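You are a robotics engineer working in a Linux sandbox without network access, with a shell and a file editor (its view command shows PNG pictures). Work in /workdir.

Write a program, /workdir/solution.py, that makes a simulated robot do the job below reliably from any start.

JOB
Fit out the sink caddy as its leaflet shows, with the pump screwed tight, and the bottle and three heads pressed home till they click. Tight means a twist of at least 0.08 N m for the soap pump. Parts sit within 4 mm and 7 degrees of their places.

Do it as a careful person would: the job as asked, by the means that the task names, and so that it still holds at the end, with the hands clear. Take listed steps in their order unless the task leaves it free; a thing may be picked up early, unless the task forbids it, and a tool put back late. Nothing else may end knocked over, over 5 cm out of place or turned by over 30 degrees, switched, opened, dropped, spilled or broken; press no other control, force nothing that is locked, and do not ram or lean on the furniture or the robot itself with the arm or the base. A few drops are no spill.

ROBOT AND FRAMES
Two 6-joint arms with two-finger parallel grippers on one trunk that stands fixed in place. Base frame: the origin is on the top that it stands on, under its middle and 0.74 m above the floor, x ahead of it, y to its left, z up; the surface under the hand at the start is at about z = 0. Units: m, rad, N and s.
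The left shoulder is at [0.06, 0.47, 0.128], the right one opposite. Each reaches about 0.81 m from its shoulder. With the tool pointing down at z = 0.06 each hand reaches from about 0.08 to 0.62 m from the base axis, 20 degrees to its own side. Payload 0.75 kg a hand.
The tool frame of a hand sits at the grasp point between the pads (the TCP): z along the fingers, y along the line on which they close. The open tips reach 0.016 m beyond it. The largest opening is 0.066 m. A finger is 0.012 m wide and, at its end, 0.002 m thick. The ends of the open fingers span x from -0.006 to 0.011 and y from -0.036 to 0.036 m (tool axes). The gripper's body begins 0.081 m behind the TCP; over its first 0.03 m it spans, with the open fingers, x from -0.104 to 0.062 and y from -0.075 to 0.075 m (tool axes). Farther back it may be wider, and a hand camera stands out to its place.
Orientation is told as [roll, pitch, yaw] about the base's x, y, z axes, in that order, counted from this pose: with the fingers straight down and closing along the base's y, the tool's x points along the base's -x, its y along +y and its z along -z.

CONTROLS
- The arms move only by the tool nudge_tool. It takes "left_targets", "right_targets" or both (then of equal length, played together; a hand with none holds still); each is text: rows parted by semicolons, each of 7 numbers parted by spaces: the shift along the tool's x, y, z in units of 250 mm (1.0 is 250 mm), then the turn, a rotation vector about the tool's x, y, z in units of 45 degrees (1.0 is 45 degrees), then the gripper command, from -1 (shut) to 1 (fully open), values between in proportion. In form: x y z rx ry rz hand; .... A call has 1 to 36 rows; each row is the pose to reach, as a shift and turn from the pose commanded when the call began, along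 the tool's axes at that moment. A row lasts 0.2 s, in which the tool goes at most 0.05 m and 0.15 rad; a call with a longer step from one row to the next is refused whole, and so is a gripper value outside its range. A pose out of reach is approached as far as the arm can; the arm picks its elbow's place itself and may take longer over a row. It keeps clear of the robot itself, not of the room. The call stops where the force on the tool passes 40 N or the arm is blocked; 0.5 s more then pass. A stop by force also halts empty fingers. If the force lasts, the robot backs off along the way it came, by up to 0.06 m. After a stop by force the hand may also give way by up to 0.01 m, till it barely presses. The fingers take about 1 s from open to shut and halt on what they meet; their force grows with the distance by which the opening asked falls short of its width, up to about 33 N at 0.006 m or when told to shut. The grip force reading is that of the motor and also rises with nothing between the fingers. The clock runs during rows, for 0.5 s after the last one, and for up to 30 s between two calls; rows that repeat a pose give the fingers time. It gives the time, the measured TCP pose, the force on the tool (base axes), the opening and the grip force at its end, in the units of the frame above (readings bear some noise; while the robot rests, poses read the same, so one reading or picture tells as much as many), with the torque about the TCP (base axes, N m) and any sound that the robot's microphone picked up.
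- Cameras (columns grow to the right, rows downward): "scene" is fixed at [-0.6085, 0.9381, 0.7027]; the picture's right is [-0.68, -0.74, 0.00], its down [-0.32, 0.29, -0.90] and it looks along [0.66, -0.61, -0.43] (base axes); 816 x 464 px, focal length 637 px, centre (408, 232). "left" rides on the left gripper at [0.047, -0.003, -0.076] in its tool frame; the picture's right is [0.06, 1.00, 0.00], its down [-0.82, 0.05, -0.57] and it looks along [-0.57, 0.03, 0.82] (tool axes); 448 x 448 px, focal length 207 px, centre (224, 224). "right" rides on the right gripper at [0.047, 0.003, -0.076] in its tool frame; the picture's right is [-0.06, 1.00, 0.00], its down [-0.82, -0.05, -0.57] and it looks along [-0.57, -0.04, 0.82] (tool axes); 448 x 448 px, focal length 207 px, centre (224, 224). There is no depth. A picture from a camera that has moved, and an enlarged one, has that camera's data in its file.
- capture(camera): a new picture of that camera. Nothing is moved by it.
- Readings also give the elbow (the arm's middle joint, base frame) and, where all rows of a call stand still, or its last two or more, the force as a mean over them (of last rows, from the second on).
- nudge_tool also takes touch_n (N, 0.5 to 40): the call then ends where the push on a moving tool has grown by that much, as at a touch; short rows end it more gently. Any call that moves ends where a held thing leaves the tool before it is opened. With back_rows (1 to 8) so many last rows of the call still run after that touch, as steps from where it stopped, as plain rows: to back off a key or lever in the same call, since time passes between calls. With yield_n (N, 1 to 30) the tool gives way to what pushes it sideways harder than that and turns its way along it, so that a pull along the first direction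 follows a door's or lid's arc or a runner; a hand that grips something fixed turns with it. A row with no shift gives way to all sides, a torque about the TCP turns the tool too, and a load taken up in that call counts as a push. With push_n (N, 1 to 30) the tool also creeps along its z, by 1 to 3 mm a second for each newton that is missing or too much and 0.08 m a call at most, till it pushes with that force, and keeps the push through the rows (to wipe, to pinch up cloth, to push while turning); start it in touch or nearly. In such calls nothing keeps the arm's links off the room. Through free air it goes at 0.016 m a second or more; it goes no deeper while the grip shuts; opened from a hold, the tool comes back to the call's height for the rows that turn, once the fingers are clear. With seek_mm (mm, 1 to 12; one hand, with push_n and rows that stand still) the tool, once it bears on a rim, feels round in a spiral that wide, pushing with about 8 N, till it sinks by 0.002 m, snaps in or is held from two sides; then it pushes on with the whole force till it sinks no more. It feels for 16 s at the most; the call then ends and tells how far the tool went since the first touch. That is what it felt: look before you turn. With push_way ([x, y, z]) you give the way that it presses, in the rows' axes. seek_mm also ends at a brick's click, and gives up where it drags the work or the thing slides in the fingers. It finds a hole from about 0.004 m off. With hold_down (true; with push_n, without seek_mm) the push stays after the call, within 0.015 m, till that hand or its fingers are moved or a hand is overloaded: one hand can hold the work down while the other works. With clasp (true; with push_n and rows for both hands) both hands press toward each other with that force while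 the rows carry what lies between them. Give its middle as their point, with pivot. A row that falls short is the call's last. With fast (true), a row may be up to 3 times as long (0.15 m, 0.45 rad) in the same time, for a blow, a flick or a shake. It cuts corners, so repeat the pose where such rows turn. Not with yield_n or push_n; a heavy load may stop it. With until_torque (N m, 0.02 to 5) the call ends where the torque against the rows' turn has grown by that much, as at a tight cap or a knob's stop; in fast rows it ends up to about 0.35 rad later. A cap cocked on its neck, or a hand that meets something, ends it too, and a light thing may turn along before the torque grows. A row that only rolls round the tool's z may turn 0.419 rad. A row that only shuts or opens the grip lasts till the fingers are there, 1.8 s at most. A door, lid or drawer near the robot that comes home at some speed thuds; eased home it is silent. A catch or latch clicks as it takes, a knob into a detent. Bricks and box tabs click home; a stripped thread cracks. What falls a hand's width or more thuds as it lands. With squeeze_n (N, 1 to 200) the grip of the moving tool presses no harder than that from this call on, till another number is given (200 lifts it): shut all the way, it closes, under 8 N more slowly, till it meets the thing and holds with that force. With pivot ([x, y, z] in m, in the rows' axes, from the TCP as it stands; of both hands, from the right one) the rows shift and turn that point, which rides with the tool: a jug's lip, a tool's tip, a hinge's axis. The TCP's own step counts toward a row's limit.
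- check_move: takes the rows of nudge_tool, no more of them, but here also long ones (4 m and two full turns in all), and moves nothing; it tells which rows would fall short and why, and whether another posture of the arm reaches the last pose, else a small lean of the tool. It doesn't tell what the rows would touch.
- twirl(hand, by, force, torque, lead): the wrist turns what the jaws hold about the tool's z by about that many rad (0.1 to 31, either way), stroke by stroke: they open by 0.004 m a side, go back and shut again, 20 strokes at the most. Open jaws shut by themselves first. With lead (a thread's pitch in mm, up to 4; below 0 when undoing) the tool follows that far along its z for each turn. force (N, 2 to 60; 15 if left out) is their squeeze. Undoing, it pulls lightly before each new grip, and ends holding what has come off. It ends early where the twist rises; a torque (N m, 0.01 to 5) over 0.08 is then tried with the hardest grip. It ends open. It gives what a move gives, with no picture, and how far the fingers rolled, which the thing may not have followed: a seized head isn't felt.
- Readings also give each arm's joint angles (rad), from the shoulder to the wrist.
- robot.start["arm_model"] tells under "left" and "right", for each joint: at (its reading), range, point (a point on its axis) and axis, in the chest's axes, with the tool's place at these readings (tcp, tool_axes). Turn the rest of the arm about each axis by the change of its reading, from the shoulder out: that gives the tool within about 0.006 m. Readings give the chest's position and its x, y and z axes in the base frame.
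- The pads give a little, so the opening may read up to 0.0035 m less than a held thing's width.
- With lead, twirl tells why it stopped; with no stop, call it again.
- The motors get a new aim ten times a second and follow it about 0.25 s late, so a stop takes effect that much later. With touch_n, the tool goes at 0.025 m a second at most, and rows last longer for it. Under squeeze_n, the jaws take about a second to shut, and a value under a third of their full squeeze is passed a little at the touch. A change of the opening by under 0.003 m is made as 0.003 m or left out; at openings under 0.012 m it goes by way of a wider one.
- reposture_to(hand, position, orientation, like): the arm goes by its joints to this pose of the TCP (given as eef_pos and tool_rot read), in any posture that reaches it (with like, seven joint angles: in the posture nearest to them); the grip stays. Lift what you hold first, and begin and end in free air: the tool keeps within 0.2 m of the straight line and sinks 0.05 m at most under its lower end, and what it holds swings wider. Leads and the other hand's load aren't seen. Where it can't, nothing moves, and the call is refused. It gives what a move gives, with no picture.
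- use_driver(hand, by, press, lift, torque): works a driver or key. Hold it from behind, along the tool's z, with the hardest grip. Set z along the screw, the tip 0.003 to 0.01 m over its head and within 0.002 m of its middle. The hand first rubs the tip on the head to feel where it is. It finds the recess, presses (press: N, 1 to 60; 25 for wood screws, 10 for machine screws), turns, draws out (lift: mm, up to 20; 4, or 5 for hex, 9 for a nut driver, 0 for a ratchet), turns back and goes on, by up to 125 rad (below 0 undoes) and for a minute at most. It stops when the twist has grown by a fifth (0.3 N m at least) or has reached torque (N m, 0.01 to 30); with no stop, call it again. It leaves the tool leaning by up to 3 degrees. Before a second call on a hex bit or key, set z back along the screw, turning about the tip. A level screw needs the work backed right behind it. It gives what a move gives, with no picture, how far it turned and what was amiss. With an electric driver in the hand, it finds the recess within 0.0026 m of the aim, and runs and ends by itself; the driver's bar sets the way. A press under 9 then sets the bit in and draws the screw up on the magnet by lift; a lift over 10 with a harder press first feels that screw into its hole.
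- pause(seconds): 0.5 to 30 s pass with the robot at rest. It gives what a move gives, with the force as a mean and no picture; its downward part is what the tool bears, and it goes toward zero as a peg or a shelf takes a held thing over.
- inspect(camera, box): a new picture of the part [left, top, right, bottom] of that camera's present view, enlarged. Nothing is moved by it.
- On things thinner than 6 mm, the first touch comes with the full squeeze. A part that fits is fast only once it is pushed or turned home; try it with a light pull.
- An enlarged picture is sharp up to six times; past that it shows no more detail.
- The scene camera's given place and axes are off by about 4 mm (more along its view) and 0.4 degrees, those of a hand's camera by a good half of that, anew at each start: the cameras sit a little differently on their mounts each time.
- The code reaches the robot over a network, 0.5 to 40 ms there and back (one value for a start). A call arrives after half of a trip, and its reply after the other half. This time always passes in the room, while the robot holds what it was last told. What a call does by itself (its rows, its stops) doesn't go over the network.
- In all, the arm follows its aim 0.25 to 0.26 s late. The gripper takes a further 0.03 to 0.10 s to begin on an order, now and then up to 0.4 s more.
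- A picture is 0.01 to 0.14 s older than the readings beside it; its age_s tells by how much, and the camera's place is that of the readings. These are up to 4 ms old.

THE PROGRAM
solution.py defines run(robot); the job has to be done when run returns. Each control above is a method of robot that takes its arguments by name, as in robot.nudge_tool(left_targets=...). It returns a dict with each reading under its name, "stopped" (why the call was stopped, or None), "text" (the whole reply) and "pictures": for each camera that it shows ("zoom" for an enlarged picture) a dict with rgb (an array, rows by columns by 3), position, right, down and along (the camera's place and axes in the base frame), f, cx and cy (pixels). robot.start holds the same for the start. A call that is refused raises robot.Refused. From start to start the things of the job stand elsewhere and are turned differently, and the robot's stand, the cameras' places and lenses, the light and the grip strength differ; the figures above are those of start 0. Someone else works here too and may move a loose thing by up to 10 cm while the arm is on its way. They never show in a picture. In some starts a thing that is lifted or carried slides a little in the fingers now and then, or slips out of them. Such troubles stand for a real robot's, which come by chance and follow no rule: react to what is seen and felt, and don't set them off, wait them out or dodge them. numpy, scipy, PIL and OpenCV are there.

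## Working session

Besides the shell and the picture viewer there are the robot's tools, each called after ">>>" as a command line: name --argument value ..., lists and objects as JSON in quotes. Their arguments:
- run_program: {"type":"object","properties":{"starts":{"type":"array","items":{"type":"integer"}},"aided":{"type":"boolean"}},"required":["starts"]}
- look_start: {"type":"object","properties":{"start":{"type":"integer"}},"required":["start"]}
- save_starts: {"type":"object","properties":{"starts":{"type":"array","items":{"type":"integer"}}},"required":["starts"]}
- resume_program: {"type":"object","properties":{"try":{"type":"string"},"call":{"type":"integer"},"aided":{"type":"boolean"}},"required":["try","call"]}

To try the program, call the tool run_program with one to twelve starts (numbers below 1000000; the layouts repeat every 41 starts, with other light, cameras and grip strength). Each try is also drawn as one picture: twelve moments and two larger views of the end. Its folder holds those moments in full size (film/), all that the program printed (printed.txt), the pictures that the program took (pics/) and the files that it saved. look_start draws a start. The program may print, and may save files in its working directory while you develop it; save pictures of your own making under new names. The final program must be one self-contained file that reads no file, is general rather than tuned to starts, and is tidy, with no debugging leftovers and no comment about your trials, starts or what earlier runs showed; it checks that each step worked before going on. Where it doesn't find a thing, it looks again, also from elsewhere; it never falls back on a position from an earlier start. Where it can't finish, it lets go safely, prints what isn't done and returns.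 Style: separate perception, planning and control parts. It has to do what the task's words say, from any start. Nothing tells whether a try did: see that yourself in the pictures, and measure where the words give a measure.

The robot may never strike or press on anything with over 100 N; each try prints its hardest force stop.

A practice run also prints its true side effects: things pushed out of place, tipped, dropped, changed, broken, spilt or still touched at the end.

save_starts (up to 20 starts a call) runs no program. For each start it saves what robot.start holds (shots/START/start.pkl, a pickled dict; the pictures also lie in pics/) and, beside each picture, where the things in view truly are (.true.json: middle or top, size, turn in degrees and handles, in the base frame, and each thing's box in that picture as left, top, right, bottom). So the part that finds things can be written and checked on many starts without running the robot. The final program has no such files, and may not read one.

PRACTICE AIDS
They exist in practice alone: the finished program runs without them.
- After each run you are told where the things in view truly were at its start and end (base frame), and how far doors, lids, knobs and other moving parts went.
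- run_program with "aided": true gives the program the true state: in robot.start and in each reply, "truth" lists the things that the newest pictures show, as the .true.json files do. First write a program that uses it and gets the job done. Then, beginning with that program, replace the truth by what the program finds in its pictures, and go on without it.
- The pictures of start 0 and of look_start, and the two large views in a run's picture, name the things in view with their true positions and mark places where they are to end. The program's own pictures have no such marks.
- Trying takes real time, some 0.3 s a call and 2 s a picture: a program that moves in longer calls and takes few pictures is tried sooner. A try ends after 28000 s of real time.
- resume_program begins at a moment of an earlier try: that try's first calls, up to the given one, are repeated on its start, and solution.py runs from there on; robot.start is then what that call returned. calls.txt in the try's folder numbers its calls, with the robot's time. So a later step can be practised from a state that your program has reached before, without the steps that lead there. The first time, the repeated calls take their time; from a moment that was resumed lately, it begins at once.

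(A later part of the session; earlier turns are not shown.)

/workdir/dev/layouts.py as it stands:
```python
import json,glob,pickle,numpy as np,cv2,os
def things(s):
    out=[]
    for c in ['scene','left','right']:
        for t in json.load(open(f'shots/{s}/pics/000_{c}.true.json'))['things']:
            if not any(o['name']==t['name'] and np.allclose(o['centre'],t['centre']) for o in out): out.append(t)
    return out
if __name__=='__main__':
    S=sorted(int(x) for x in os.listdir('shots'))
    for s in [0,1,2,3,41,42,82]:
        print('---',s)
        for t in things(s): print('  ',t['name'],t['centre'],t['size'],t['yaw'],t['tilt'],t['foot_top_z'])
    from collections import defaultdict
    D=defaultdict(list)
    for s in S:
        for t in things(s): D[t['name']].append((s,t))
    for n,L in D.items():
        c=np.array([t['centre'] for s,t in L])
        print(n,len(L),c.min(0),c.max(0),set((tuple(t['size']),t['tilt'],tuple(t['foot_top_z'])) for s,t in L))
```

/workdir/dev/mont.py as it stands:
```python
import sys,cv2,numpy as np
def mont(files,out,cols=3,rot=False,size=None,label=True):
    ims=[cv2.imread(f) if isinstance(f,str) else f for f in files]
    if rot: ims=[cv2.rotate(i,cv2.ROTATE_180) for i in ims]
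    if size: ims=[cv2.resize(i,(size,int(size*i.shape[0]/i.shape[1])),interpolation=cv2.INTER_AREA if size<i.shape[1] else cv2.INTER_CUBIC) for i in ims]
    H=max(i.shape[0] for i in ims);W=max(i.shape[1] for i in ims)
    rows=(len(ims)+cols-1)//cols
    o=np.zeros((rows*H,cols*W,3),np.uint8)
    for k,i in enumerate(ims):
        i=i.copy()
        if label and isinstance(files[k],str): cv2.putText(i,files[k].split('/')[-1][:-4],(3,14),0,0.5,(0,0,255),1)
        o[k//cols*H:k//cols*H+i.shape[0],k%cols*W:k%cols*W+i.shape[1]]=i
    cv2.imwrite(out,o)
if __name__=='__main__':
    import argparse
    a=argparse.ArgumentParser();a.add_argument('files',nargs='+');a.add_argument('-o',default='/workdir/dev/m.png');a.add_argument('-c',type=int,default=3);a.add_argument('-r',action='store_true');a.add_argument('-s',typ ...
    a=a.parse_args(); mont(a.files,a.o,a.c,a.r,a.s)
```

View /workdir/dev/m.png

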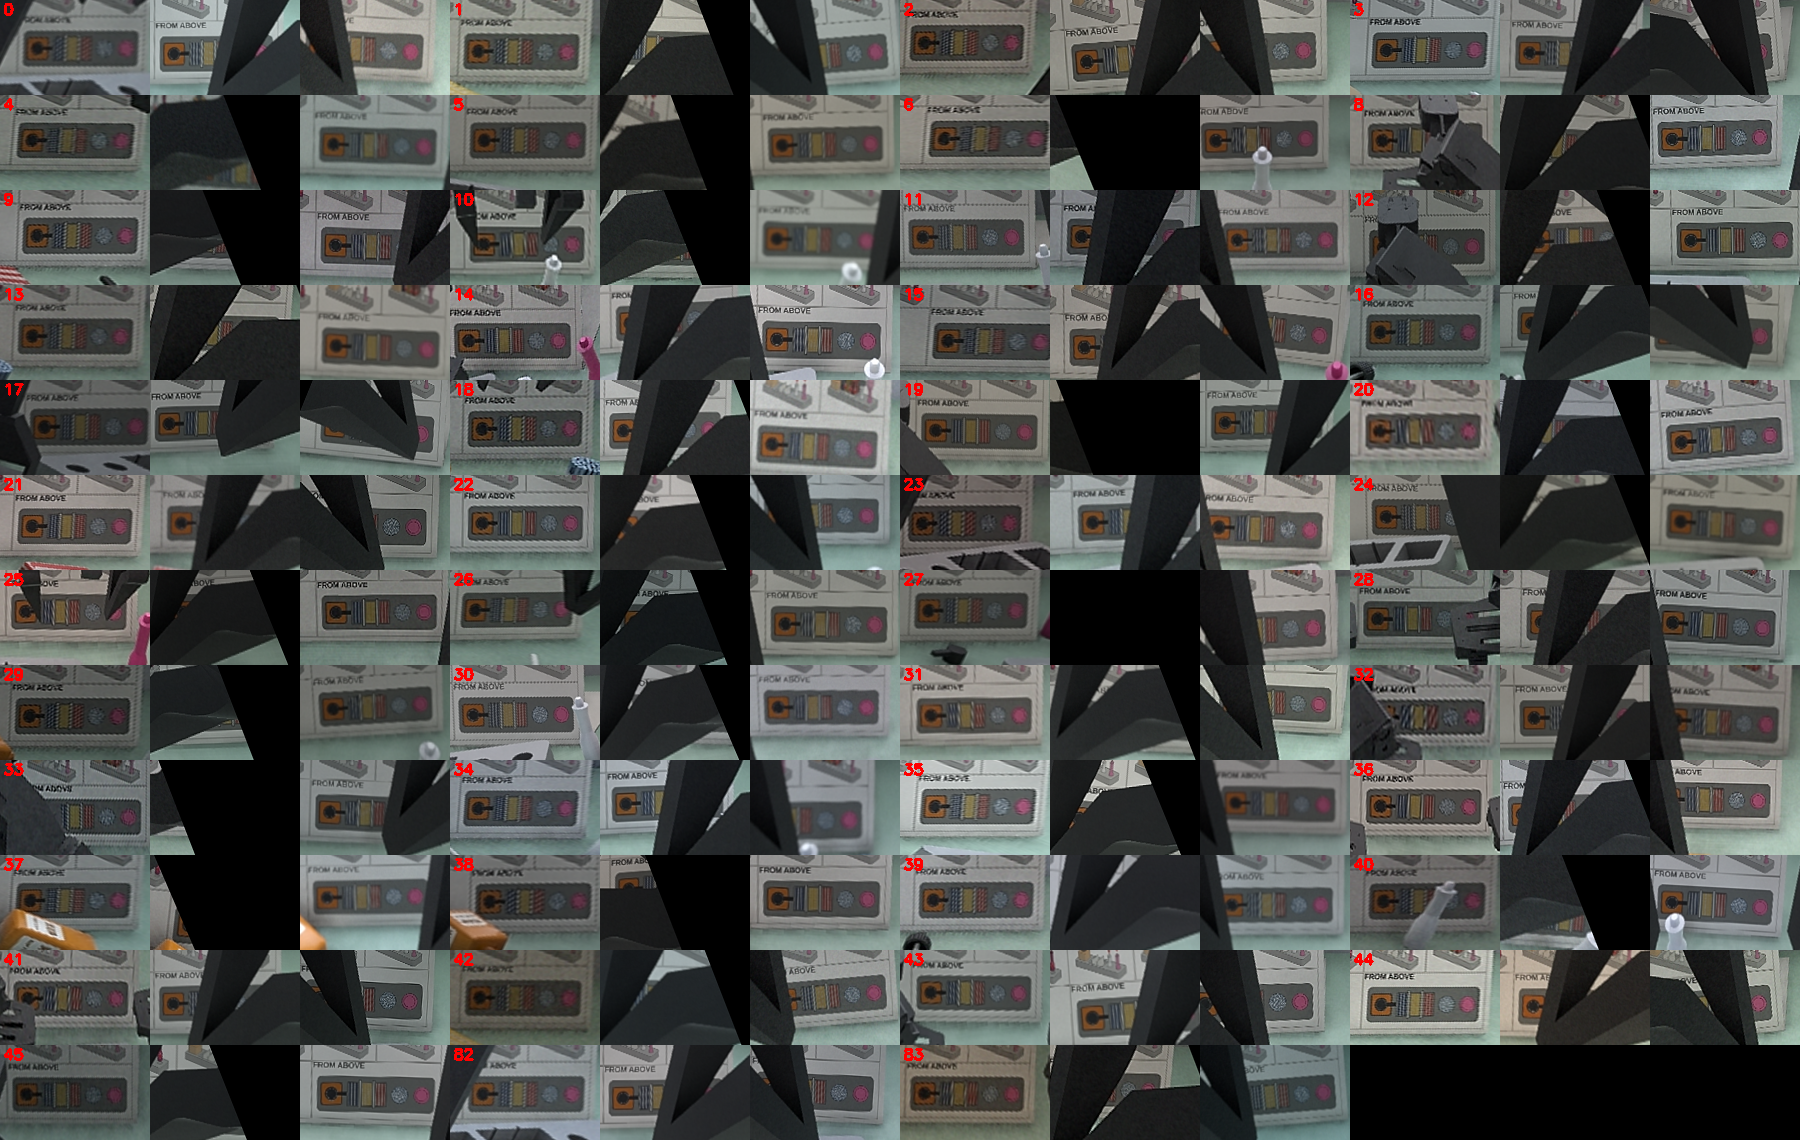

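>>> run_program --starts '[2]' --aided true

```text
start 2: the program ran to its end; ended at 5 s after 7 calls; force stops 0; side effects: none; picture: runs/007_start2/film.png
truly, at the start (base frame, m): sink caddy middle [0.341, 0.05, 0.021], turned 118.0 degrees; caddy divider middle [0.417, 0.352, 0.032], turned -88.0 degrees; caddy divider middle [0.419, 0.307, 0.032], turned -88.0 degrees; washing-up pad middle [0.096, 0.23, 0.013], turned 34.0 degrees; washing-up pad middle [0.338, 0.573, 0.013], turned 149.0 degrees; washing-up pad middle [0.298, 0.357, 0.013], turned -134.0 degrees; dish brush handle middle [0.412, -0.149, 0.054], turned -96.0 degrees; cup brush handle middle [0.393, -0.197, 0.064], turned -97.0 degrees; dish soap bottle middle [0.145, 0.034, 0.027], turned -58.0 degrees; soap pump middle [0.354, 0.308, 0.017], turned 99.0 degrees; pump head middle [0.098, -0.205, 0.011], turned 159.0 degrees; dish brush head middle [0.297, -0.19, 0.022], turned 76.0 degrees; cup brush head middle [0.463, -0.212, 0.02], turned -165.0 degrees; packing block middle [0.419, 0.307, 0.034], turned -88.0 degrees; caddy leaflet middle [0.61, 0.125, 0.133], turned -88.0 degrees
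truly, at the end (base frame, m): sink caddy middle [0.341, 0.05, 0.021], turned 118.0 degrees; caddy divider middle [0.417, 0.352, 0.032], turned -88.0 degrees; caddy divider middle [0.419, 0.307, 0.032], turned -88.0 degrees; washing-up pad middle [0.096, 0.23, 0.013], turned 34.0 degrees; washing-up pad middle [0.338, 0.573, 0.013], turned 149.0 degrees; washing-up pad middle [0.298, 0.357, 0.013], turned -134.0 degrees; dish brush handle middle [0.412, -0.149, 0.054], turned -96.0 degrees; cup brush handle middle [0.393, -0.197, 0.064], turned -97.0 degrees; dish soap bottle middle [0.145, 0.034, 0.027], turned -58.0 degrees; soap pump middle [0.354, 0.308, 0.017], turned 99.0 degrees; pump head middle [0.098, -0.205, 0.011], turned 159.0 degrees; dish brush head middle [0.297, -0.19, 0.022], turned 76.0 degrees; cup brush head middle [0.463, -0.212, 0.02], turned -165.0 degrees; caddy leaflet middle [0.61, 0.125, 0.133], turned -88.0 degrees; packing block middle [0.419, 0.307, 0.034], turned -88.0 degrees
up pad', 'centre': [0.096, 0.23, 0.013], 'size': [0.026, 0.056, 0.085], 'yaw': 34.0, 'tilt': 90, 'foot_top_z': [0.0, 0.026]}, {'name': 'washing-up pad', 'centre': [0.338, 0.573, 0.013], 'size': [0.026, 0.056, 0.085], 'yaw': 149.0, 'tilt': 90, 'foot_top_z': [0.0, 0.026]}, {'name': 'washing-up pad', 'centre': [0.298, 0.357, 0.013], 'size': [0.026, 0.056, 0.085], 'yaw': -134.0, 'tilt': 90, 'foot_top_z': [0.0, 0.026]}, {'name': 'dish brush handle', 'centre': [0.412, -0.149, 0.054], 'size': [0.026, 0.026, 0.107], 'yaw': -96.0, 'tilt': 0, 'foot_top_z': [0.0, 0.107]}, {'name': 'cup brush handle', 'centre': [0.393, -0.197, 0.064], 'size': [0.026, 0.026, 0.127], 'yaw': -97.0, 'tilt': 0, 'foot_top_z': [0.0, 0.127]}, {'name': 'dish soap bottle', 'centre': [0.145, 0.034, 0.027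], 'size': [0.054, 0.054, 0.096], 'yaw': -58.0, 'tilt': 90, 'foot_top_z': [0.0, 0.054]}, {'name': 'soap pump', 'centre': [0.354, 0.308, 0.017], 'size': [0.034, 0.034, 0.104], 'yaw': 99.0, 'tilt': 90, 'foot_top_z': [0.0, 0.034]}, {'name': 'pump head', 'centre': [0.098, -0.205, 0.011], 'size': [0.053, 0.026, 0.021], 'yaw': 159.0, 'tilt': 0, 'foot_top_z': [0.0, 0.021]}, {'name': 'dish brush head', 'centre': [0.297, -0.19, 0.022], 'size': [0.042, 0.042, 0.043], 'yaw': 76.0, 'tilt': 0, 'foot_top_z': [0.0, 0.043]}, {'name': 'cup brush head', 'centre': [0.463, -0.212, 0.02], 'size': [0.04, 0.04, 0.06], 'yaw': -165.0, 'tilt': 90, 'foot_top_z': [0.0, 0.04]}, {'name': 'packing block', 'centre': [0.419, 0.307, 0.034], 'size': [0.15, 0.088, 0.068], 'yaw': -88.0, 'tilt': 0, 'foot_top_z': [0.0, 0.068]}, {'name': 'caddy leaflet', 'centre': [0.61, 0.125, 0.133], 'size': [0.42, 0.193, 0.265], 'yaw': -88.0, 'tilt': 0, 'foot_top_z': [0.0, 0.265]}]
t: 4.5
left_eef_pos: [0.3697, 0.1237, 0.2952]
left_tool_rot: [0.017, -0.935, -0.01]
left_wrist_force: [1.5, -1.3, 0.9]
left_wrist_torque: [0.03, 0.06, 0.04]
left_finger_gap: 0.066
left_finger_force: 0.0
left_joint angles: [1.168, 0.065, 0.0, 1.539, -0.906, 1.236, 1.344]
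left_elbow: [0.0909, 0.398, 0.4241]
right_eef_pos: [0.2998, -0.4494, 0.2494]
right_tool_rot: [0.012, 0.0, 0.002]
right_wrist_force: [1.7, 0.2, 1.2]
right_wrist_torque: [-0.05, -0.06, 0.01]
right_finger_gap: 0.066
right_finger_force: 0.1
right_joint angles: [0.075, -0.391, 0.0, 1.892, 0.012, 1.641, 0.073]
right_elbow: [0.0009, -0.474, 0.428]
left joints allow a turn about the tool's z of: [4.363, -1.571]
chest position: [-0.0, -0.0001, 0.1279]
chest axes: [[1.0, 0.0, 0.0], [0.0, 1.0, 0.0], [0.0, 0.0, 1.0]]
```

```bash
cd /workdir; P=runs/007_start2/pics; python3 dev/mont.py -r -c 3 -s 600 $P/007_zoom.png $P/005_zoom.png $P/003_left.png $P/006_zoom.png $P/004_zoom.png
```

```text
(no output)
```

View /workdir/dev/m.png

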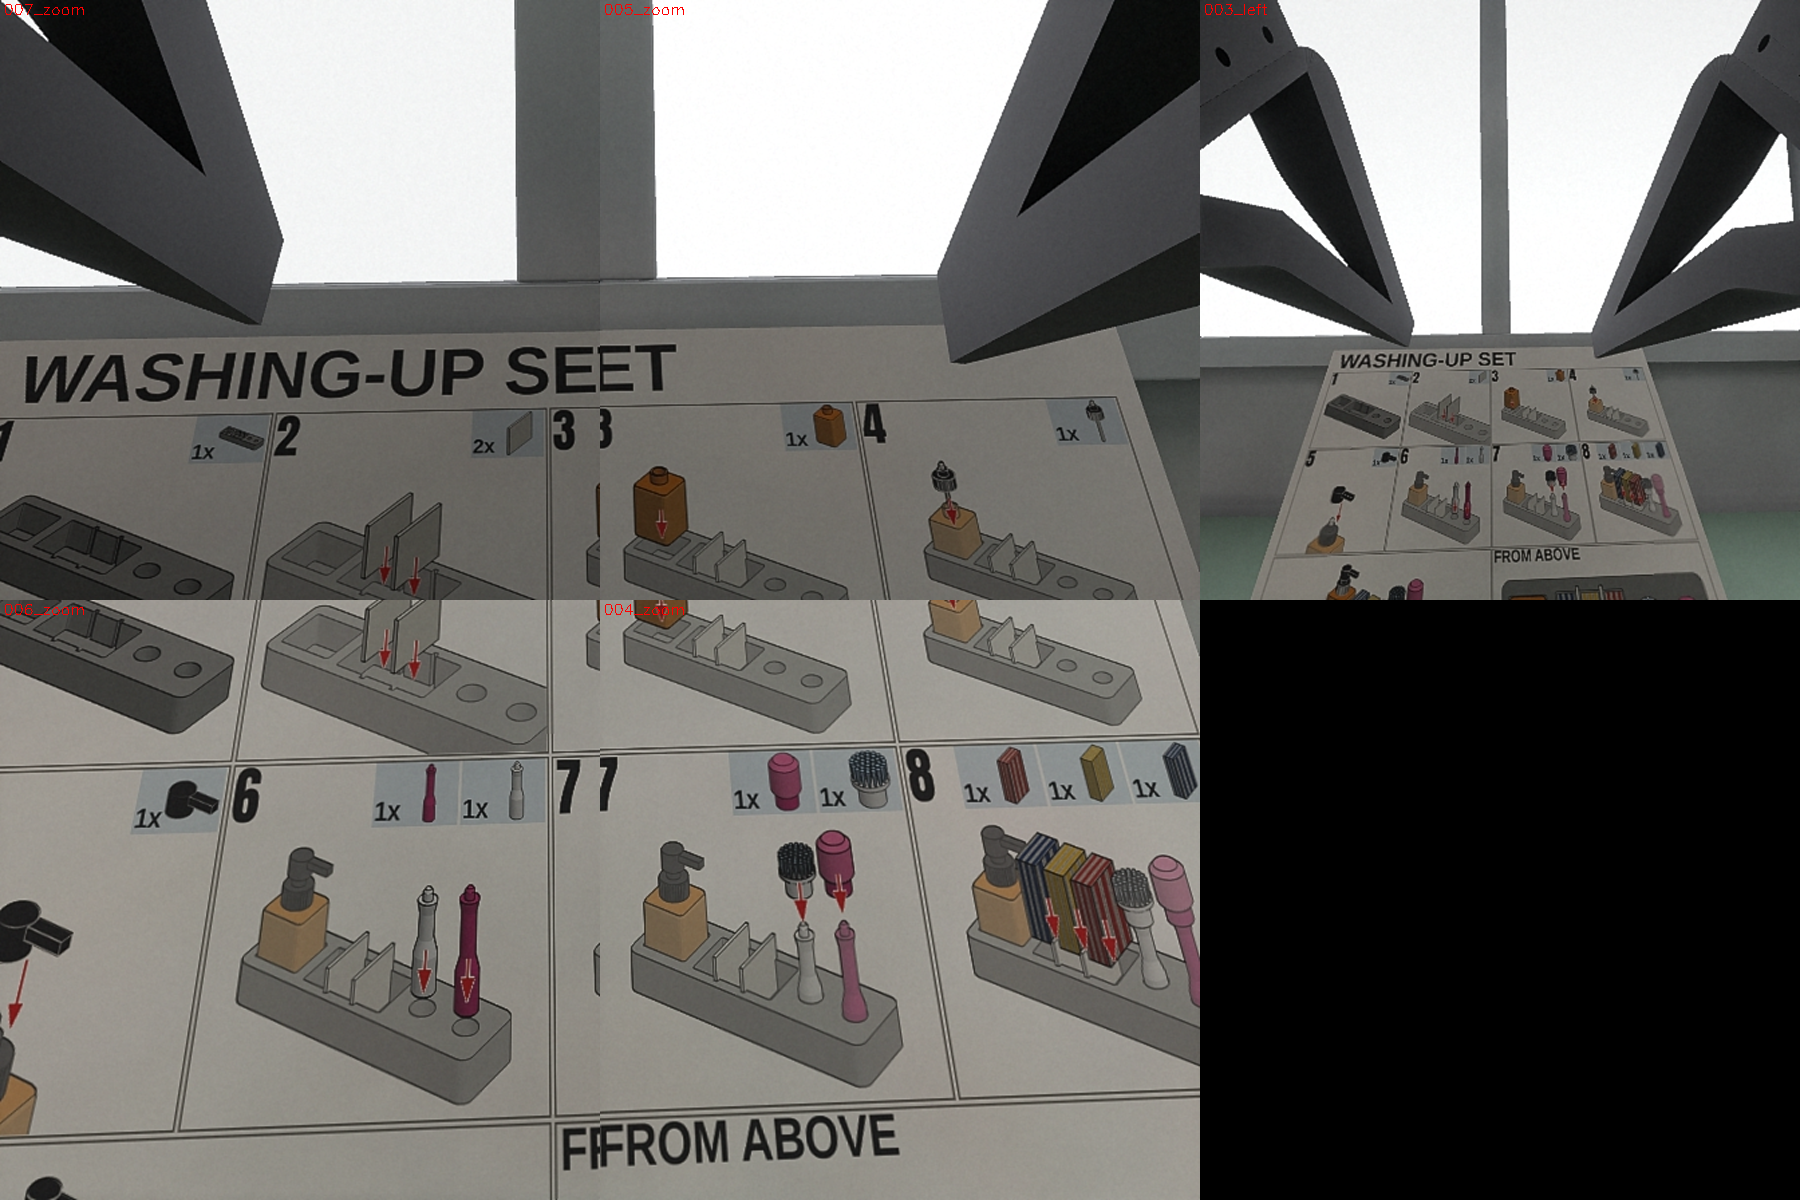

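```bash
cd /workdir
cat > dev/base0.py <<'E'
import numpy as np, pickle, time, os
from scipy.spatial.transform import Rotation as Rot
R0=np.diag([-1.,1,-1])
def rpy(r,p,y): return Rot.from_euler('xyz',[r,p,y]).as_matrix()@R0
LOG=[]
class Log:
    def __init__(s,robot): s.robot=robot; s.start=robot.start; s.Refused=robot.Refused; s.n=0; s.keep('start',{},robot.start,0)
    def keep(s,name,kw,r,dt):
        r=dict(r); r['pictures']={c:{k:v for k,v in p.items() if k!='rgb'} for c,p in r.get('pictures',{}).items()}
        LOG.append((s.n,name,kw,r,dt))
    def __getattr__(s,name):
        def f(**kw):
            t=time.time(); r=getattr(s.robot,name)(**kw); s.n+=1; s.keep(name,kw,r,time.time()-t); return r
        return f
    def save(s): pickle.dump(LOG,open('log.pkl','wb'))
class Arm:
    def __init__(s,robot,side):
        s.robot=robot;s.side=side;s.grip=1.0;s.upd(robot.start)
    def upd(s,r):
        s.r=r;s.p=np.array(r[s.side+'_eef_pos']);s.R=rpy(*r[s.side+'_tool_rot'])
    def go(s,p,R=None,step=0.04,grip=None,hold=0,**kw):
        if grip is not None: s.grip=grip
        R=s.R if R is None else R
        d=s.R.T@(np.array(p)-s.p); w=Rot.from_matrix(s.R.T@R).as_rotvec()
        n=int(max(1,np.ceil(np.linalg.norm(d)/step),np.ceil(np.linalg.norm(w)/0.13)))
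        rows=';'.join(' '.join('%.5f'%x for x in [*(d*i/n/0.25),*(w*i/n/(np.pi/4)),s.grip]) for i in list(range(1,n+1))+[n]*hold)
        r=s.robot.nudge_tool(**{s.side+'_targets':rows},**kw); s.upd(r); return r
def proj(p,X):
    d=np.atleast_2d(X)-p['position']; z=d@p['along']
    return np.c_[p['cx']+p['f']*(d@p['right'])/z,p['cy']+p['f']*(d@p['down'])/z]
def zoom(robot,cam,pic,X,rad):
    u,v=proj(pic,np.array(X,float))[0]; h=pic['f']*rad/((np.array(X)-pic['position'])@pic['along'])
    return robot.inspect(camera=cam,box=[int(u-h),int(v-h),int(u+h),int(v+h)])
E
cat dev/base0.py > solution.py; cat >> solution.py <<'E'
def run(robot):
    t0=time.time(); print('begin',t0,os.getcwd(),os.cpu_count(),os.getpid())
    robot=Log(robot)
    L=Arm(robot,'left');Rr=Arm(robot,'right')
    S=robot.start['pictures']['scene']
    L.go([0.3,0.55,0.3],rpy(0,0,0))
    yaw=np.arctan2(S['along'][1],S['along'][0])
    for a in (yaw,yaw+np.pi/2):
        Rr.go([0.2,-0.1,0.22],rpy(0,0,a))
        zoom(robot,'scene',S,Rr.p+[0,0,0.09],0.14)
        robot.capture(camera='right')
    robot.save(); print('end',time.time(),time.time()-t0,[(l[1],round(l[4],2)) for l in LOG])
E
```

```text
(no output)
```

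>>> run_program --starts '[0,3,4,5]'

```text
start 0: the program ran to its end; ended at 8 s after 7 calls; force stops 0; side effects: none; picture: runs/008_start0/film.png
truly, at the start (base frame, m): sink caddy middle [0.373, 0.043, 0.021], turned -85.0 degrees; caddy divider middle [0.391, 0.422, 0.032], turned -98.0 degrees; caddy divider middle [0.385, 0.378, 0.032], turned -98.0 degrees; washing-up pad middle [0.208, 0.243, 0.013], turned -88.0 degrees; washing-up pad middle [0.08, 0.143, 0.013], turned -88.0 degrees; washing-up pad middle [0.239, 0.026, 0.013], turned 166.0 degrees; dish brush handle middle [0.36, -0.154, 0.054], turned -66.0 degrees; cup brush handle middle [0.287, -0.175, 0.064], turned -64.0 degrees; dish soap bottle middle [0.212, 0.497, 0.027], turned 81.0 degrees; soap pump middle [0.276, 0.289, 0.017], turned -80.0 degrees; pump head middle [0.106, 0.269, 0.011], turned 79.0 degrees; dish brush head middle [0.368, -0.226, 0.022], turned -173.0 degrees; cup brush head middle [0.237, -0.346, 0.02], turned -19.0 degrees; caddy leaflet middle [0.559, 0.087, 0.133], turned -88.0 degrees; packing block middle [0.385, 0.378, 0.034], turned -98.0 degrees
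truly, at the end (base frame, m): sink caddy middle [0.373, 0.043, 0.021], turned -85.0 degrees; caddy divider middle [0.391, 0.422, 0.032], turned -98.0 degrees; caddy divider middle [0.385, 0.378, 0.032], turned -98.0 degrees; washing-up pad middle [0.208, 0.243, 0.013], turned -88.0 degrees; washing-up pad middle [0.08, 0.143, 0.013], turned -88.0 degrees; washing-up pad middle [0.239, 0.026, 0.013], turned 166.0 degrees; dish brush handle middle [0.36, -0.154, 0.054], turned -66.0 degrees; cup brush handle middle [0.287, -0.175, 0.064], turned -64.0 degrees; dish soap bottle middle [0.212, 0.497, 0.027], turned 81.0 degrees; soap pump middle [0.276, 0.289, 0.017], turned -80.0 degrees; pump head middle [0.106, 0.269, 0.011], turned 79.0 degrees; dish brush head middle [0.368, -0.226, 0.022], turned -173.0 degrees; cup brush head middle [0.237, -0.346, 0.02], turned -19.0 degrees; packing block middle [0.385, 0.378, 0.034], turned -98.0 degrees; caddy leaflet middle [0.559, 0.087, 0.133], turned -88.0 degrees
begin 1798423083.8243165 /workdir/runs/008_start0 2 1493
end 1798423088.8123949 4.988078832626343 [('start', 0), ('nudge_tool', 1.33), ('nudge_tool', 0.77), ('inspect', 0.5), ('capture', 0.26), ('nudge_tool', 1.3), ('inspect', 0.5), ('capture', 0.32)]

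start 3: the program crashed; ended at 8 s after 6 calls; force stops 0; side effects: none; picture: runs/008_start3/film.png
truly, at the start (base frame, m): sink caddy middle [0.316, 0.123, 0.021], turned -90.0 degrees; caddy divider middle [0.394, 0.44, 0.032], turned -78.0 degrees; caddy divider middle [0.404, 0.396, 0.032], turned -78.0 degrees; washing-up pad middle [0.047, 0.169, 0.013], turned 96.0 degrees; washing-up pad middle [0.2, 0.071, 0.013], turned 173.0 degrees; washing-up pad middle [0.181, 0.221, 0.013], turned -58.0 degrees; dish brush handle middle [0.402, -0.159, 0.054], turned -105.0 degrees; cup brush handle middle [0.455, -0.245, 0.064], turned -92.0 degrees; dish soap bottle middle [0.293, 0.39, 0.027], turned 103.0 degrees; soap pump middle [0.42, 0.08, 0.017], turned -179.0 degrees; pump head middle [0.219, -0.134, 0.011], turned 115.0 degrees; dish brush head middle [0.397, -0.287, 0.022], turned 108.0 degrees; cup brush head middle [0.157, -0.009, 0.02], turned -164.0 degrees; packing block middle [0.404, 0.396, 0.034], turned -78.0 degrees; caddy leaflet middle [0.6, 0.201, 0.133], turned -87.0 degrees
truly, at the end (base frame, m): sink caddy middle [0.316, 0.123, 0.021], turned -90.0 degrees; caddy divider middle [0.394, 0.44, 0.032], turned -78.0 degrees; caddy divider middle [0.404, 0.396, 0.032], turned -78.0 degrees; washing-up pad middle [0.047, 0.169, 0.013], turned 96.0 degrees; washing-up pad middle [0.2, 0.071, 0.013], turned 173.0 degrees; washing-up pad middle [0.181, 0.221, 0.013], turned -58.0 degrees; dish brush handle middle [0.402, -0.159, 0.054], turned -105.0 degrees; cup brush handle middle [0.455, -0.245, 0.064], turned -92.0 degrees; dish soap bottle middle [0.293, 0.39, 0.027], turned 103.0 degrees; soap pump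 middle [0.42, 0.08, 0.017], turned -179.0 degrees; pump head middle [0.219, -0.134, 0.011], turned 115.0 degrees; dish brush head middle [0.397, -0.287, 0.022], turned 108.0 degrees; cup brush head middle [0.157, -0.009, 0.02], turned -164.0 degrees; packing block middle [0.404, 0.396, 0.034], turned -78.0 degrees
begin 1798423083.7312436 /workdir/runs/008_start3 2 1489
Traceback (most recent call last):
  File "solution.py", line 43, in run
    zoom(robot,'scene',S,Rr.p+[0,0,0.09],0.14)
    ~~~~^^^^^^^^^^^^^^^^^^^^^^^^^^^^^^^^^^^^^^
  File "solution.py", line 33, in zoom
    return robot.inspect(camera=cam,box=[int(u-h),int(v-h),int(u+h),int(v+h)])
           ~~~~~~~~~~~~~^^^^^^^^^^^^^^^^^^^^^^^^^^^^^^^^^^^^^^^^^^^^^^^^^^^^^^
  File "solution.py", line 13, in f
    t=time.time(); r=getattr(s.robot,name)(**kw); s.n+=1; s.keep(name,kw,r,time.time()-t); return r
                     ~~~~~~~~~~~~~~~~~~~~~^^^^^^
Refused: -2 is not a number from 0 to 464

start 4: the program crashed; ended at 4 s after 3 calls; force stops 0; side effects: none; picture: runs/008_start4/film.png
truly, at the start (base frame, m): sink caddy middle [0.244, 0.101, 0.021], turned 90.0 degrees; caddy divider middle [0.462, 0.402, 0.032], turned -87.0 degrees; caddy divider middle [0.465, 0.357, 0.032], turned -87.0 degrees; washing-up pad middle [0.25, 0.399, 0.013], turned 66.0 degrees; washing-up pad middle [0.005, 0.113, 0.013], turned 107.0 degrees; washing-up pad middle [0.127, 0.303, 0.013], turned 36.0 degrees; dish brush handle middle [0.387, -0.2, 0.054], turned -80.0 degrees; cup brush handle middle [0.411, -0.268, 0.064], turned -55.0 degrees; dish soap bottle middle [0.117, 0.059, 0.027], turned 136.0 degrees; soap pump middle [0.378, 0.17, 0.017], turned 42.0 degrees; pump head middle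 [0.135, -0.168, 0.011], turned 147.0 degrees; cup brush head middle [0.273, -0.09, 0.02], turned -5.0 degrees; packing block middle [0.465, 0.357, 0.034], turned -87.0 degrees; caddy leaflet middle [0.569, 0.025, 0.133], turned -89.0 degrees
truly, at the end (base frame, m): sink caddy middle [0.244, 0.101, 0.021], turned 90.0 degrees; caddy divider middle [0.462, 0.402, 0.032], turned -87.0 degrees; caddy divider middle [0.465, 0.357, 0.032], turned -87.0 degrees; washing-up pad middle [0.25, 0.399, 0.013], turned 66.0 degrees; washing-up pad middle [0.005, 0.113, 0.013], turned 107.0 degrees; washing-up pad middle [0.127, 0.303, 0.013], turned 36.0 degrees; dish brush handle middle [0.387, -0.2, 0.054], turned -80.0 degrees; cup brush handle middle [0.411, -0.268, 0.064], turned -55.0 degrees; dish soap bottle middle [0.117, 0.059, 0.027], turned 136.0 degrees; soap pump middle [0.378, 0.17, 0.017], turned 42.0 degrees; pump head middle [0.135, -0.168, 0.011], turned 147.0 degrees; dish brush head middle [0.003, -0.228, 0.022], turned 25.0 degrees; cup brush head middle [0.273, -0.09, 0.02], turned -5.0 degrees; packing block middle [0.465, 0.357, 0.034], turned -87.0 degrees; caddy leaflet middle [0.569, 0.025, 0.133], turned -89.0 degrees
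begin 1798423083.5288453 /workdir/runs/008_start4 2 1473
Traceback (most recent call last):
  File "solution.py", line 43, in run
    zoom(robot,'scene',S,Rr.p+[0,0,0.09],0.14)
    ~~~~^^^^^^^^^^^^^^^^^^^^^^^^^^^^^^^^^^^^^^
  File "solution.py", line 33, in zoom
    return robot.inspect(camera=cam,box=[int(u-h),int(v-h),int(u+h),int(v+h)])
           ~~~~~~~~~~~~~^^^^^^^^^^^^^^^^^^^^^^^^^^^^^^^^^^^^^^^^^^^^^^^^^^^^^^
  File "solution.py", line 13, in f
    t=time.time(); r=getattr(s.robot,name)(**kw); s.n+=1; s.keep(name,kw,r,time.time()-t); return r
                     ~~~~~~~~~~~~~~~~~~~~~^^^^^^
Refused: -10 is not a number from 0 to 464

start 5: the program ran to its end; ended at 8 s after 7 calls; force stops 0; side effects: none; picture: runs/008_start5/film.png
truly, at the start (base frame, m): sink caddy middle [0.383, -0.07, 0.021], turned -107.0 degrees; caddy divider middle [0.513, 0.296, 0.032], turned -108.0 degrees; caddy divider middle [0.499, 0.253, 0.032], turned -108.0 degrees; washing-up pad middle [0.152, 0.304, 0.013], turned -154.0 degrees; washing-up pad middle [0.375, 0.348, 0.013], turned 61.0 degrees; washing-up pad middle [0.203, -0.105, 0.013], turned -113.0 degrees; dish brush handle middle [0.297, -0.332, 0.054], turned -91.0 degrees; cup brush handle middle [0.34, -0.352, 0.064], turned -89.0 degrees; dish soap bottle middle [0.109, 0.093, 0.027], turned -122.0 degrees; soap pump middle [0.448, 0.174, 0.017], turned -13.0 degrees; pump head middle [0.13, -0.234, 0.011], turned -101.0 degrees; dish brush head middle [0.347, -0.493, 0.022], turned -145.0 degrees; cup brush head middle [0.233, -0.318, 0.02], turned -89.0 degrees; packing block middle [0.499, 0.253, 0.034], turned -108.0 degrees; caddy leaflet middle [0.617, -0.126, 0.133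], turned -88.0 degrees
truly, at the end (base frame, m): sink caddy middle [0.383, -0.07, 0.021], turned -107.0 degrees; caddy divider middle [0.513, 0.296, 0.032], turned -108.0 degrees; caddy divider middle [0.499, 0.253, 0.032], turned -108.0 degrees; washing-up pad middle [0.152, 0.304, 0.013], turned -154.0 degrees; washing-up pad middle [0.375, 0.348, 0.013], turned 61.0 degrees; washing-up pad middle [0.203, -0.105, 0.013], turned -113.0 degrees; dish brush handle middle [0.297, -0.332, 0.054], turned -91.0 degrees; cup brush handle middle [0.34, -0.352, 0.064], turned -89.0 degrees; dish soap bottle middle [0.109, 0.093, 0.027], turned -122.0 degrees; soap pump middle [0.448, 0.174, 0.017], turned -13.0 degrees; pump head middle [0.13, -0.234, 0.011], turned -101.0 degrees; dish brush head middle [0.347, -0.493, 0.022], turned -145.0 degrees; cup brush head middle [0.233, -0.318, 0.02], turned -89.0 degrees; caddy leaflet middle [0.617, -0.126, 0.133], turned -88.0 degrees
begin 1798423083.5292773 /workdir/runs/008_start5 2 1477
end 1798423088.4488356 4.919558525085449 [('start', 0), ('nudge_tool', 1.25), ('nudge_tool', 0.72), ('inspect', 0.51), ('capture', 0.27), ('nudge_tool', 1.36), ('inspect', 0.52), ('capture', 0.27)]
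```

```bash
cd /workdir; P=runs/008_start0/pics; Q=runs/008_start5/pics; python3 dev/mont.py -c 2 $P/003_zoom.png $P/006_zoom.png $Q/003_zoom.png $Q/006_zoom.png; cat $P/003_zoom.json; python3 -c "
import cv2;print(cv2.imread('$P/003_zoom.png').shape)"; for s in 0 3 4 5 6 7; do cat shots/$s/pics/000_scene.json shots/$s/pics/000_left.json; echo; done
```

```text
{"position": [-0.6085, 0.9381, 0.7027], "right": [-0.6754, -0.7374, 0.0], "down": [-0.3204, 0.2935, -0.9007], "along": [0.6642, -0.6083, -0.4345], "f": 2223.8, "cx": 46.9, "cy": 579.1, "age_s": 0.112}(464, 816, 3)
{"position": [-0.6085, 0.9381, 0.7027], "right": [-0.6754, -0.7374, 0.0], "down": [-0.3204, 0.2935, -0.9007], "along": [0.6642, -0.6083, -0.4345], "f": 637.4, "cx": 408.0, "cy": 232.0, "age_s": 0.117}{"position": [0.2832, 0.1214, 0.2998], "right": [-0.0524, 0.9986, 0.0133], "down": [0.8218, 0.0355, 0.5687], "along": [0.5675, 0.0408, -0.8224], "f": 206.7, "cx": 224.0, "cy": 224.0, "age_s": 0.107}
{"position": [-0.0015, 0.9523, 0.4675], "right": [-0.9774, -0.2114, 0.0], "down": [-0.0778, 0.3597, -0.9298], "along": [0.1966, -0.9088, -0.368], "f": 637.4, "cx": 408.0, "cy": 232.0, "age_s": 0.048}{"position": [0.304, 0.2245, 0.3019], "right": [-0.0565, 0.9983, 0.0102], "down": [0.8227, 0.0408, 0.5669], "along": [0.5656, 0.0403, -0.8237], "f": 206.7, "cx": 224.0, "cy": 224.0, "age_s": 0.048}
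{"position": [0.0446, 0.9035, 0.4676], "right": [-0.953, -0.303, 0.0], "down": [-0.1265, 0.3979, -0.9087], "along": [0.2753, -0.8659, -0.4175], "f": 576.1, "cx": 408.0, "cy": 232.0, "age_s": 0.126}{"position": [0.263, 0.2776, 0.3484], "right": [-0.0575, 0.9983, 0.0124], "down": [0.8242, 0.0405, 0.5648], "along": [0.5634, 0.0427, -0.8251], "f": 206.7, "cx": 224.0, "cy": 224.0, "age_s": 0.131}
{"position": [-0.4263, 0.5323, 0.5546], "right": [-0.6269, -0.7791, 0.0], "down": [-0.3584, 0.2884, -0.8879], "along": [0.6918, -0.5566, -0.46], "f": 602.7, "cx": 408.0, "cy": 232.0, "age_s": 0.082}{"position": [0.2893, 0.1034, 0.3005], "right": [-0.054, 0.9984, 0.015], "down": [0.8228, 0.036, 0.5673], "along": [0.5659, 0.043, -0.8233], "f": 206.7, "cx": 224.0, "cy": 224.0, "age_s": 0.035}
{"position": [0.1053, 1.008, 0.353], "right": [-0.9739, -0.2268, 0.0], "down": [-0.0628, 0.2695, -0.961], "along": [0.218, -0.9359, -0.2767], "f": 604.9, "cx": 408.0, "cy": 232.0, "age_s": 0.076}{"position": [0.3211, 0.4475, 0.3633], "right": [-0.0589, 0.9982, 0.0041], "down": [0.8244, 0.0463, 0.5641], "along": [0.5629, 0.0366, -0.8257], "f": 206.7, "cx": 224.0, "cy": 224.0, "age_s": 0.043}
{"position": [-0.495, 0.7306, 0.5241], "right": [-0.6451, -0.7641, 0.0], "down": [-0.2856, 0.2411, -0.9275], "along": [0.7087, -0.5984, -0.3738], "f": 637.4, "cx": 408.0, "cy": 232.0, "age_s": 0.061}{"position": [0.3506, 0.4673, 0.3631], "right": [-0.0581, 0.9983, 0.0019], "down": [0.8257, 0.047, 0.5622], "along": [0.5612, 0.0342, -0.827], "f": 206.7, "cx": 224.0, "cy": 224.0, "age_s": 0.041}[ WARN:0@0.030] global loadsave.cpp:275 findDecoder imread_('runs/008_start0/pics/006_zoom.png'): can't open/read file: check file path/integrity
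[ WARN:0@0.043] global loadsave.cpp:275 findDecoder imread_('runs/008_start5/pics/006_zoom.png'): can't open/read file: check file path/integrity
Traceback (most recent call last):
  File "/workdir/dev/mont.py", line 17, in <module>
    a=a.parse_args(); mont(a.files,a.o,a.c,a.r,a.s)
                      ~~~~^^^^^^^^^^^^^^^^^^^^^^^^^
  File "/workdir/dev/mont.py", line 6, in mont
    H=max(i.shape[0] for i in ims);W=max(i.shape[1] for i in ims)
  File "/workdir/dev/mont.py", line 6, in <genexpr>
    H=max(i.shape[0] for i in ims);W=max(i.shape[1] for i in ims)
          ^^^^^^^
AttributeError: 'NoneType' object has no attribute 'shape'
```

View /workdir/dev/m.png

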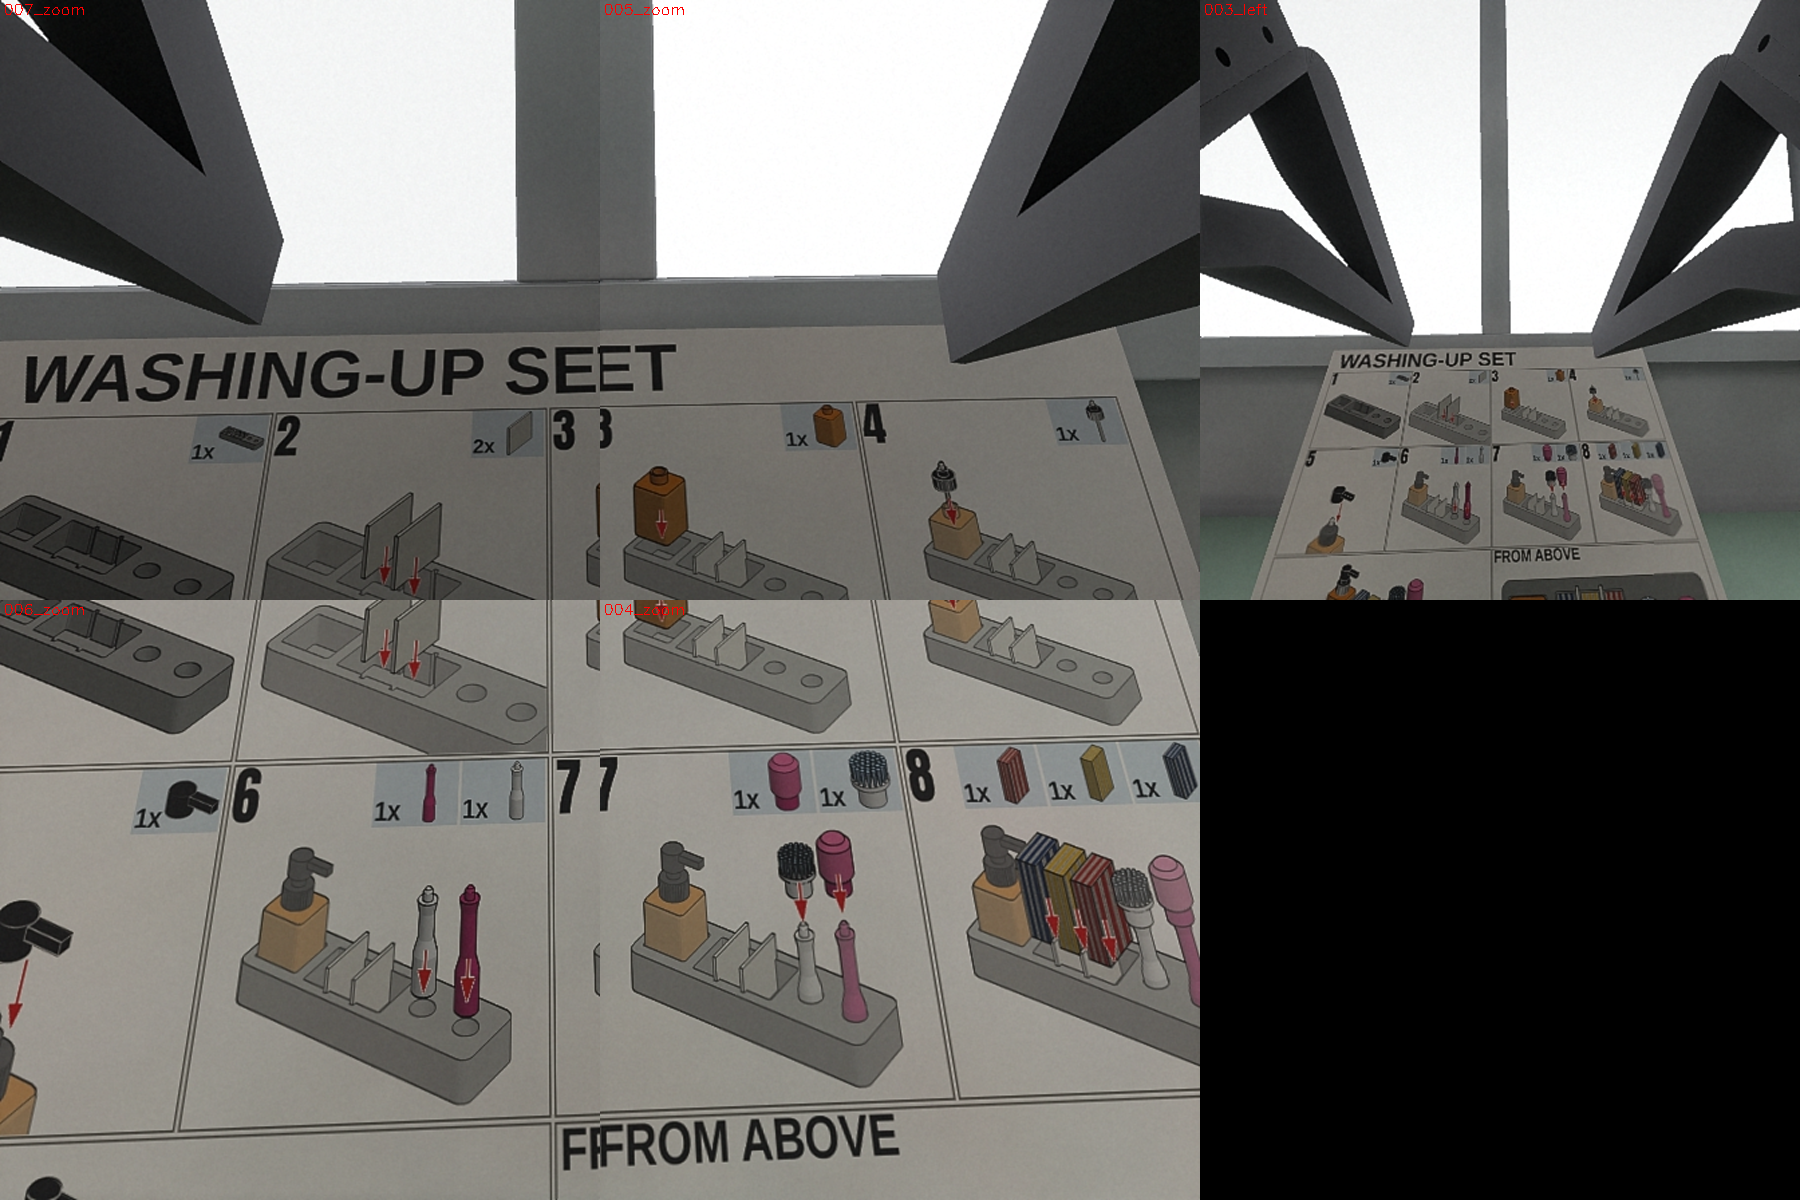

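```bash
cd /workdir; ls runs/008_start0/pics/*.png; python3 dev/mont.py -c 2 runs/008_start[05]/pics/*zoom.png
```

```text
runs/008_start0/pics/000_left.png
runs/008_start0/pics/000_right.png
runs/008_start0/pics/000_scene.png
runs/008_start0/pics/003_zoom.png
runs/008_start0/pics/004_right.png
runs/008_start0/pics/007_zoom.png
runs/008_start0/pics/008_right.png
```

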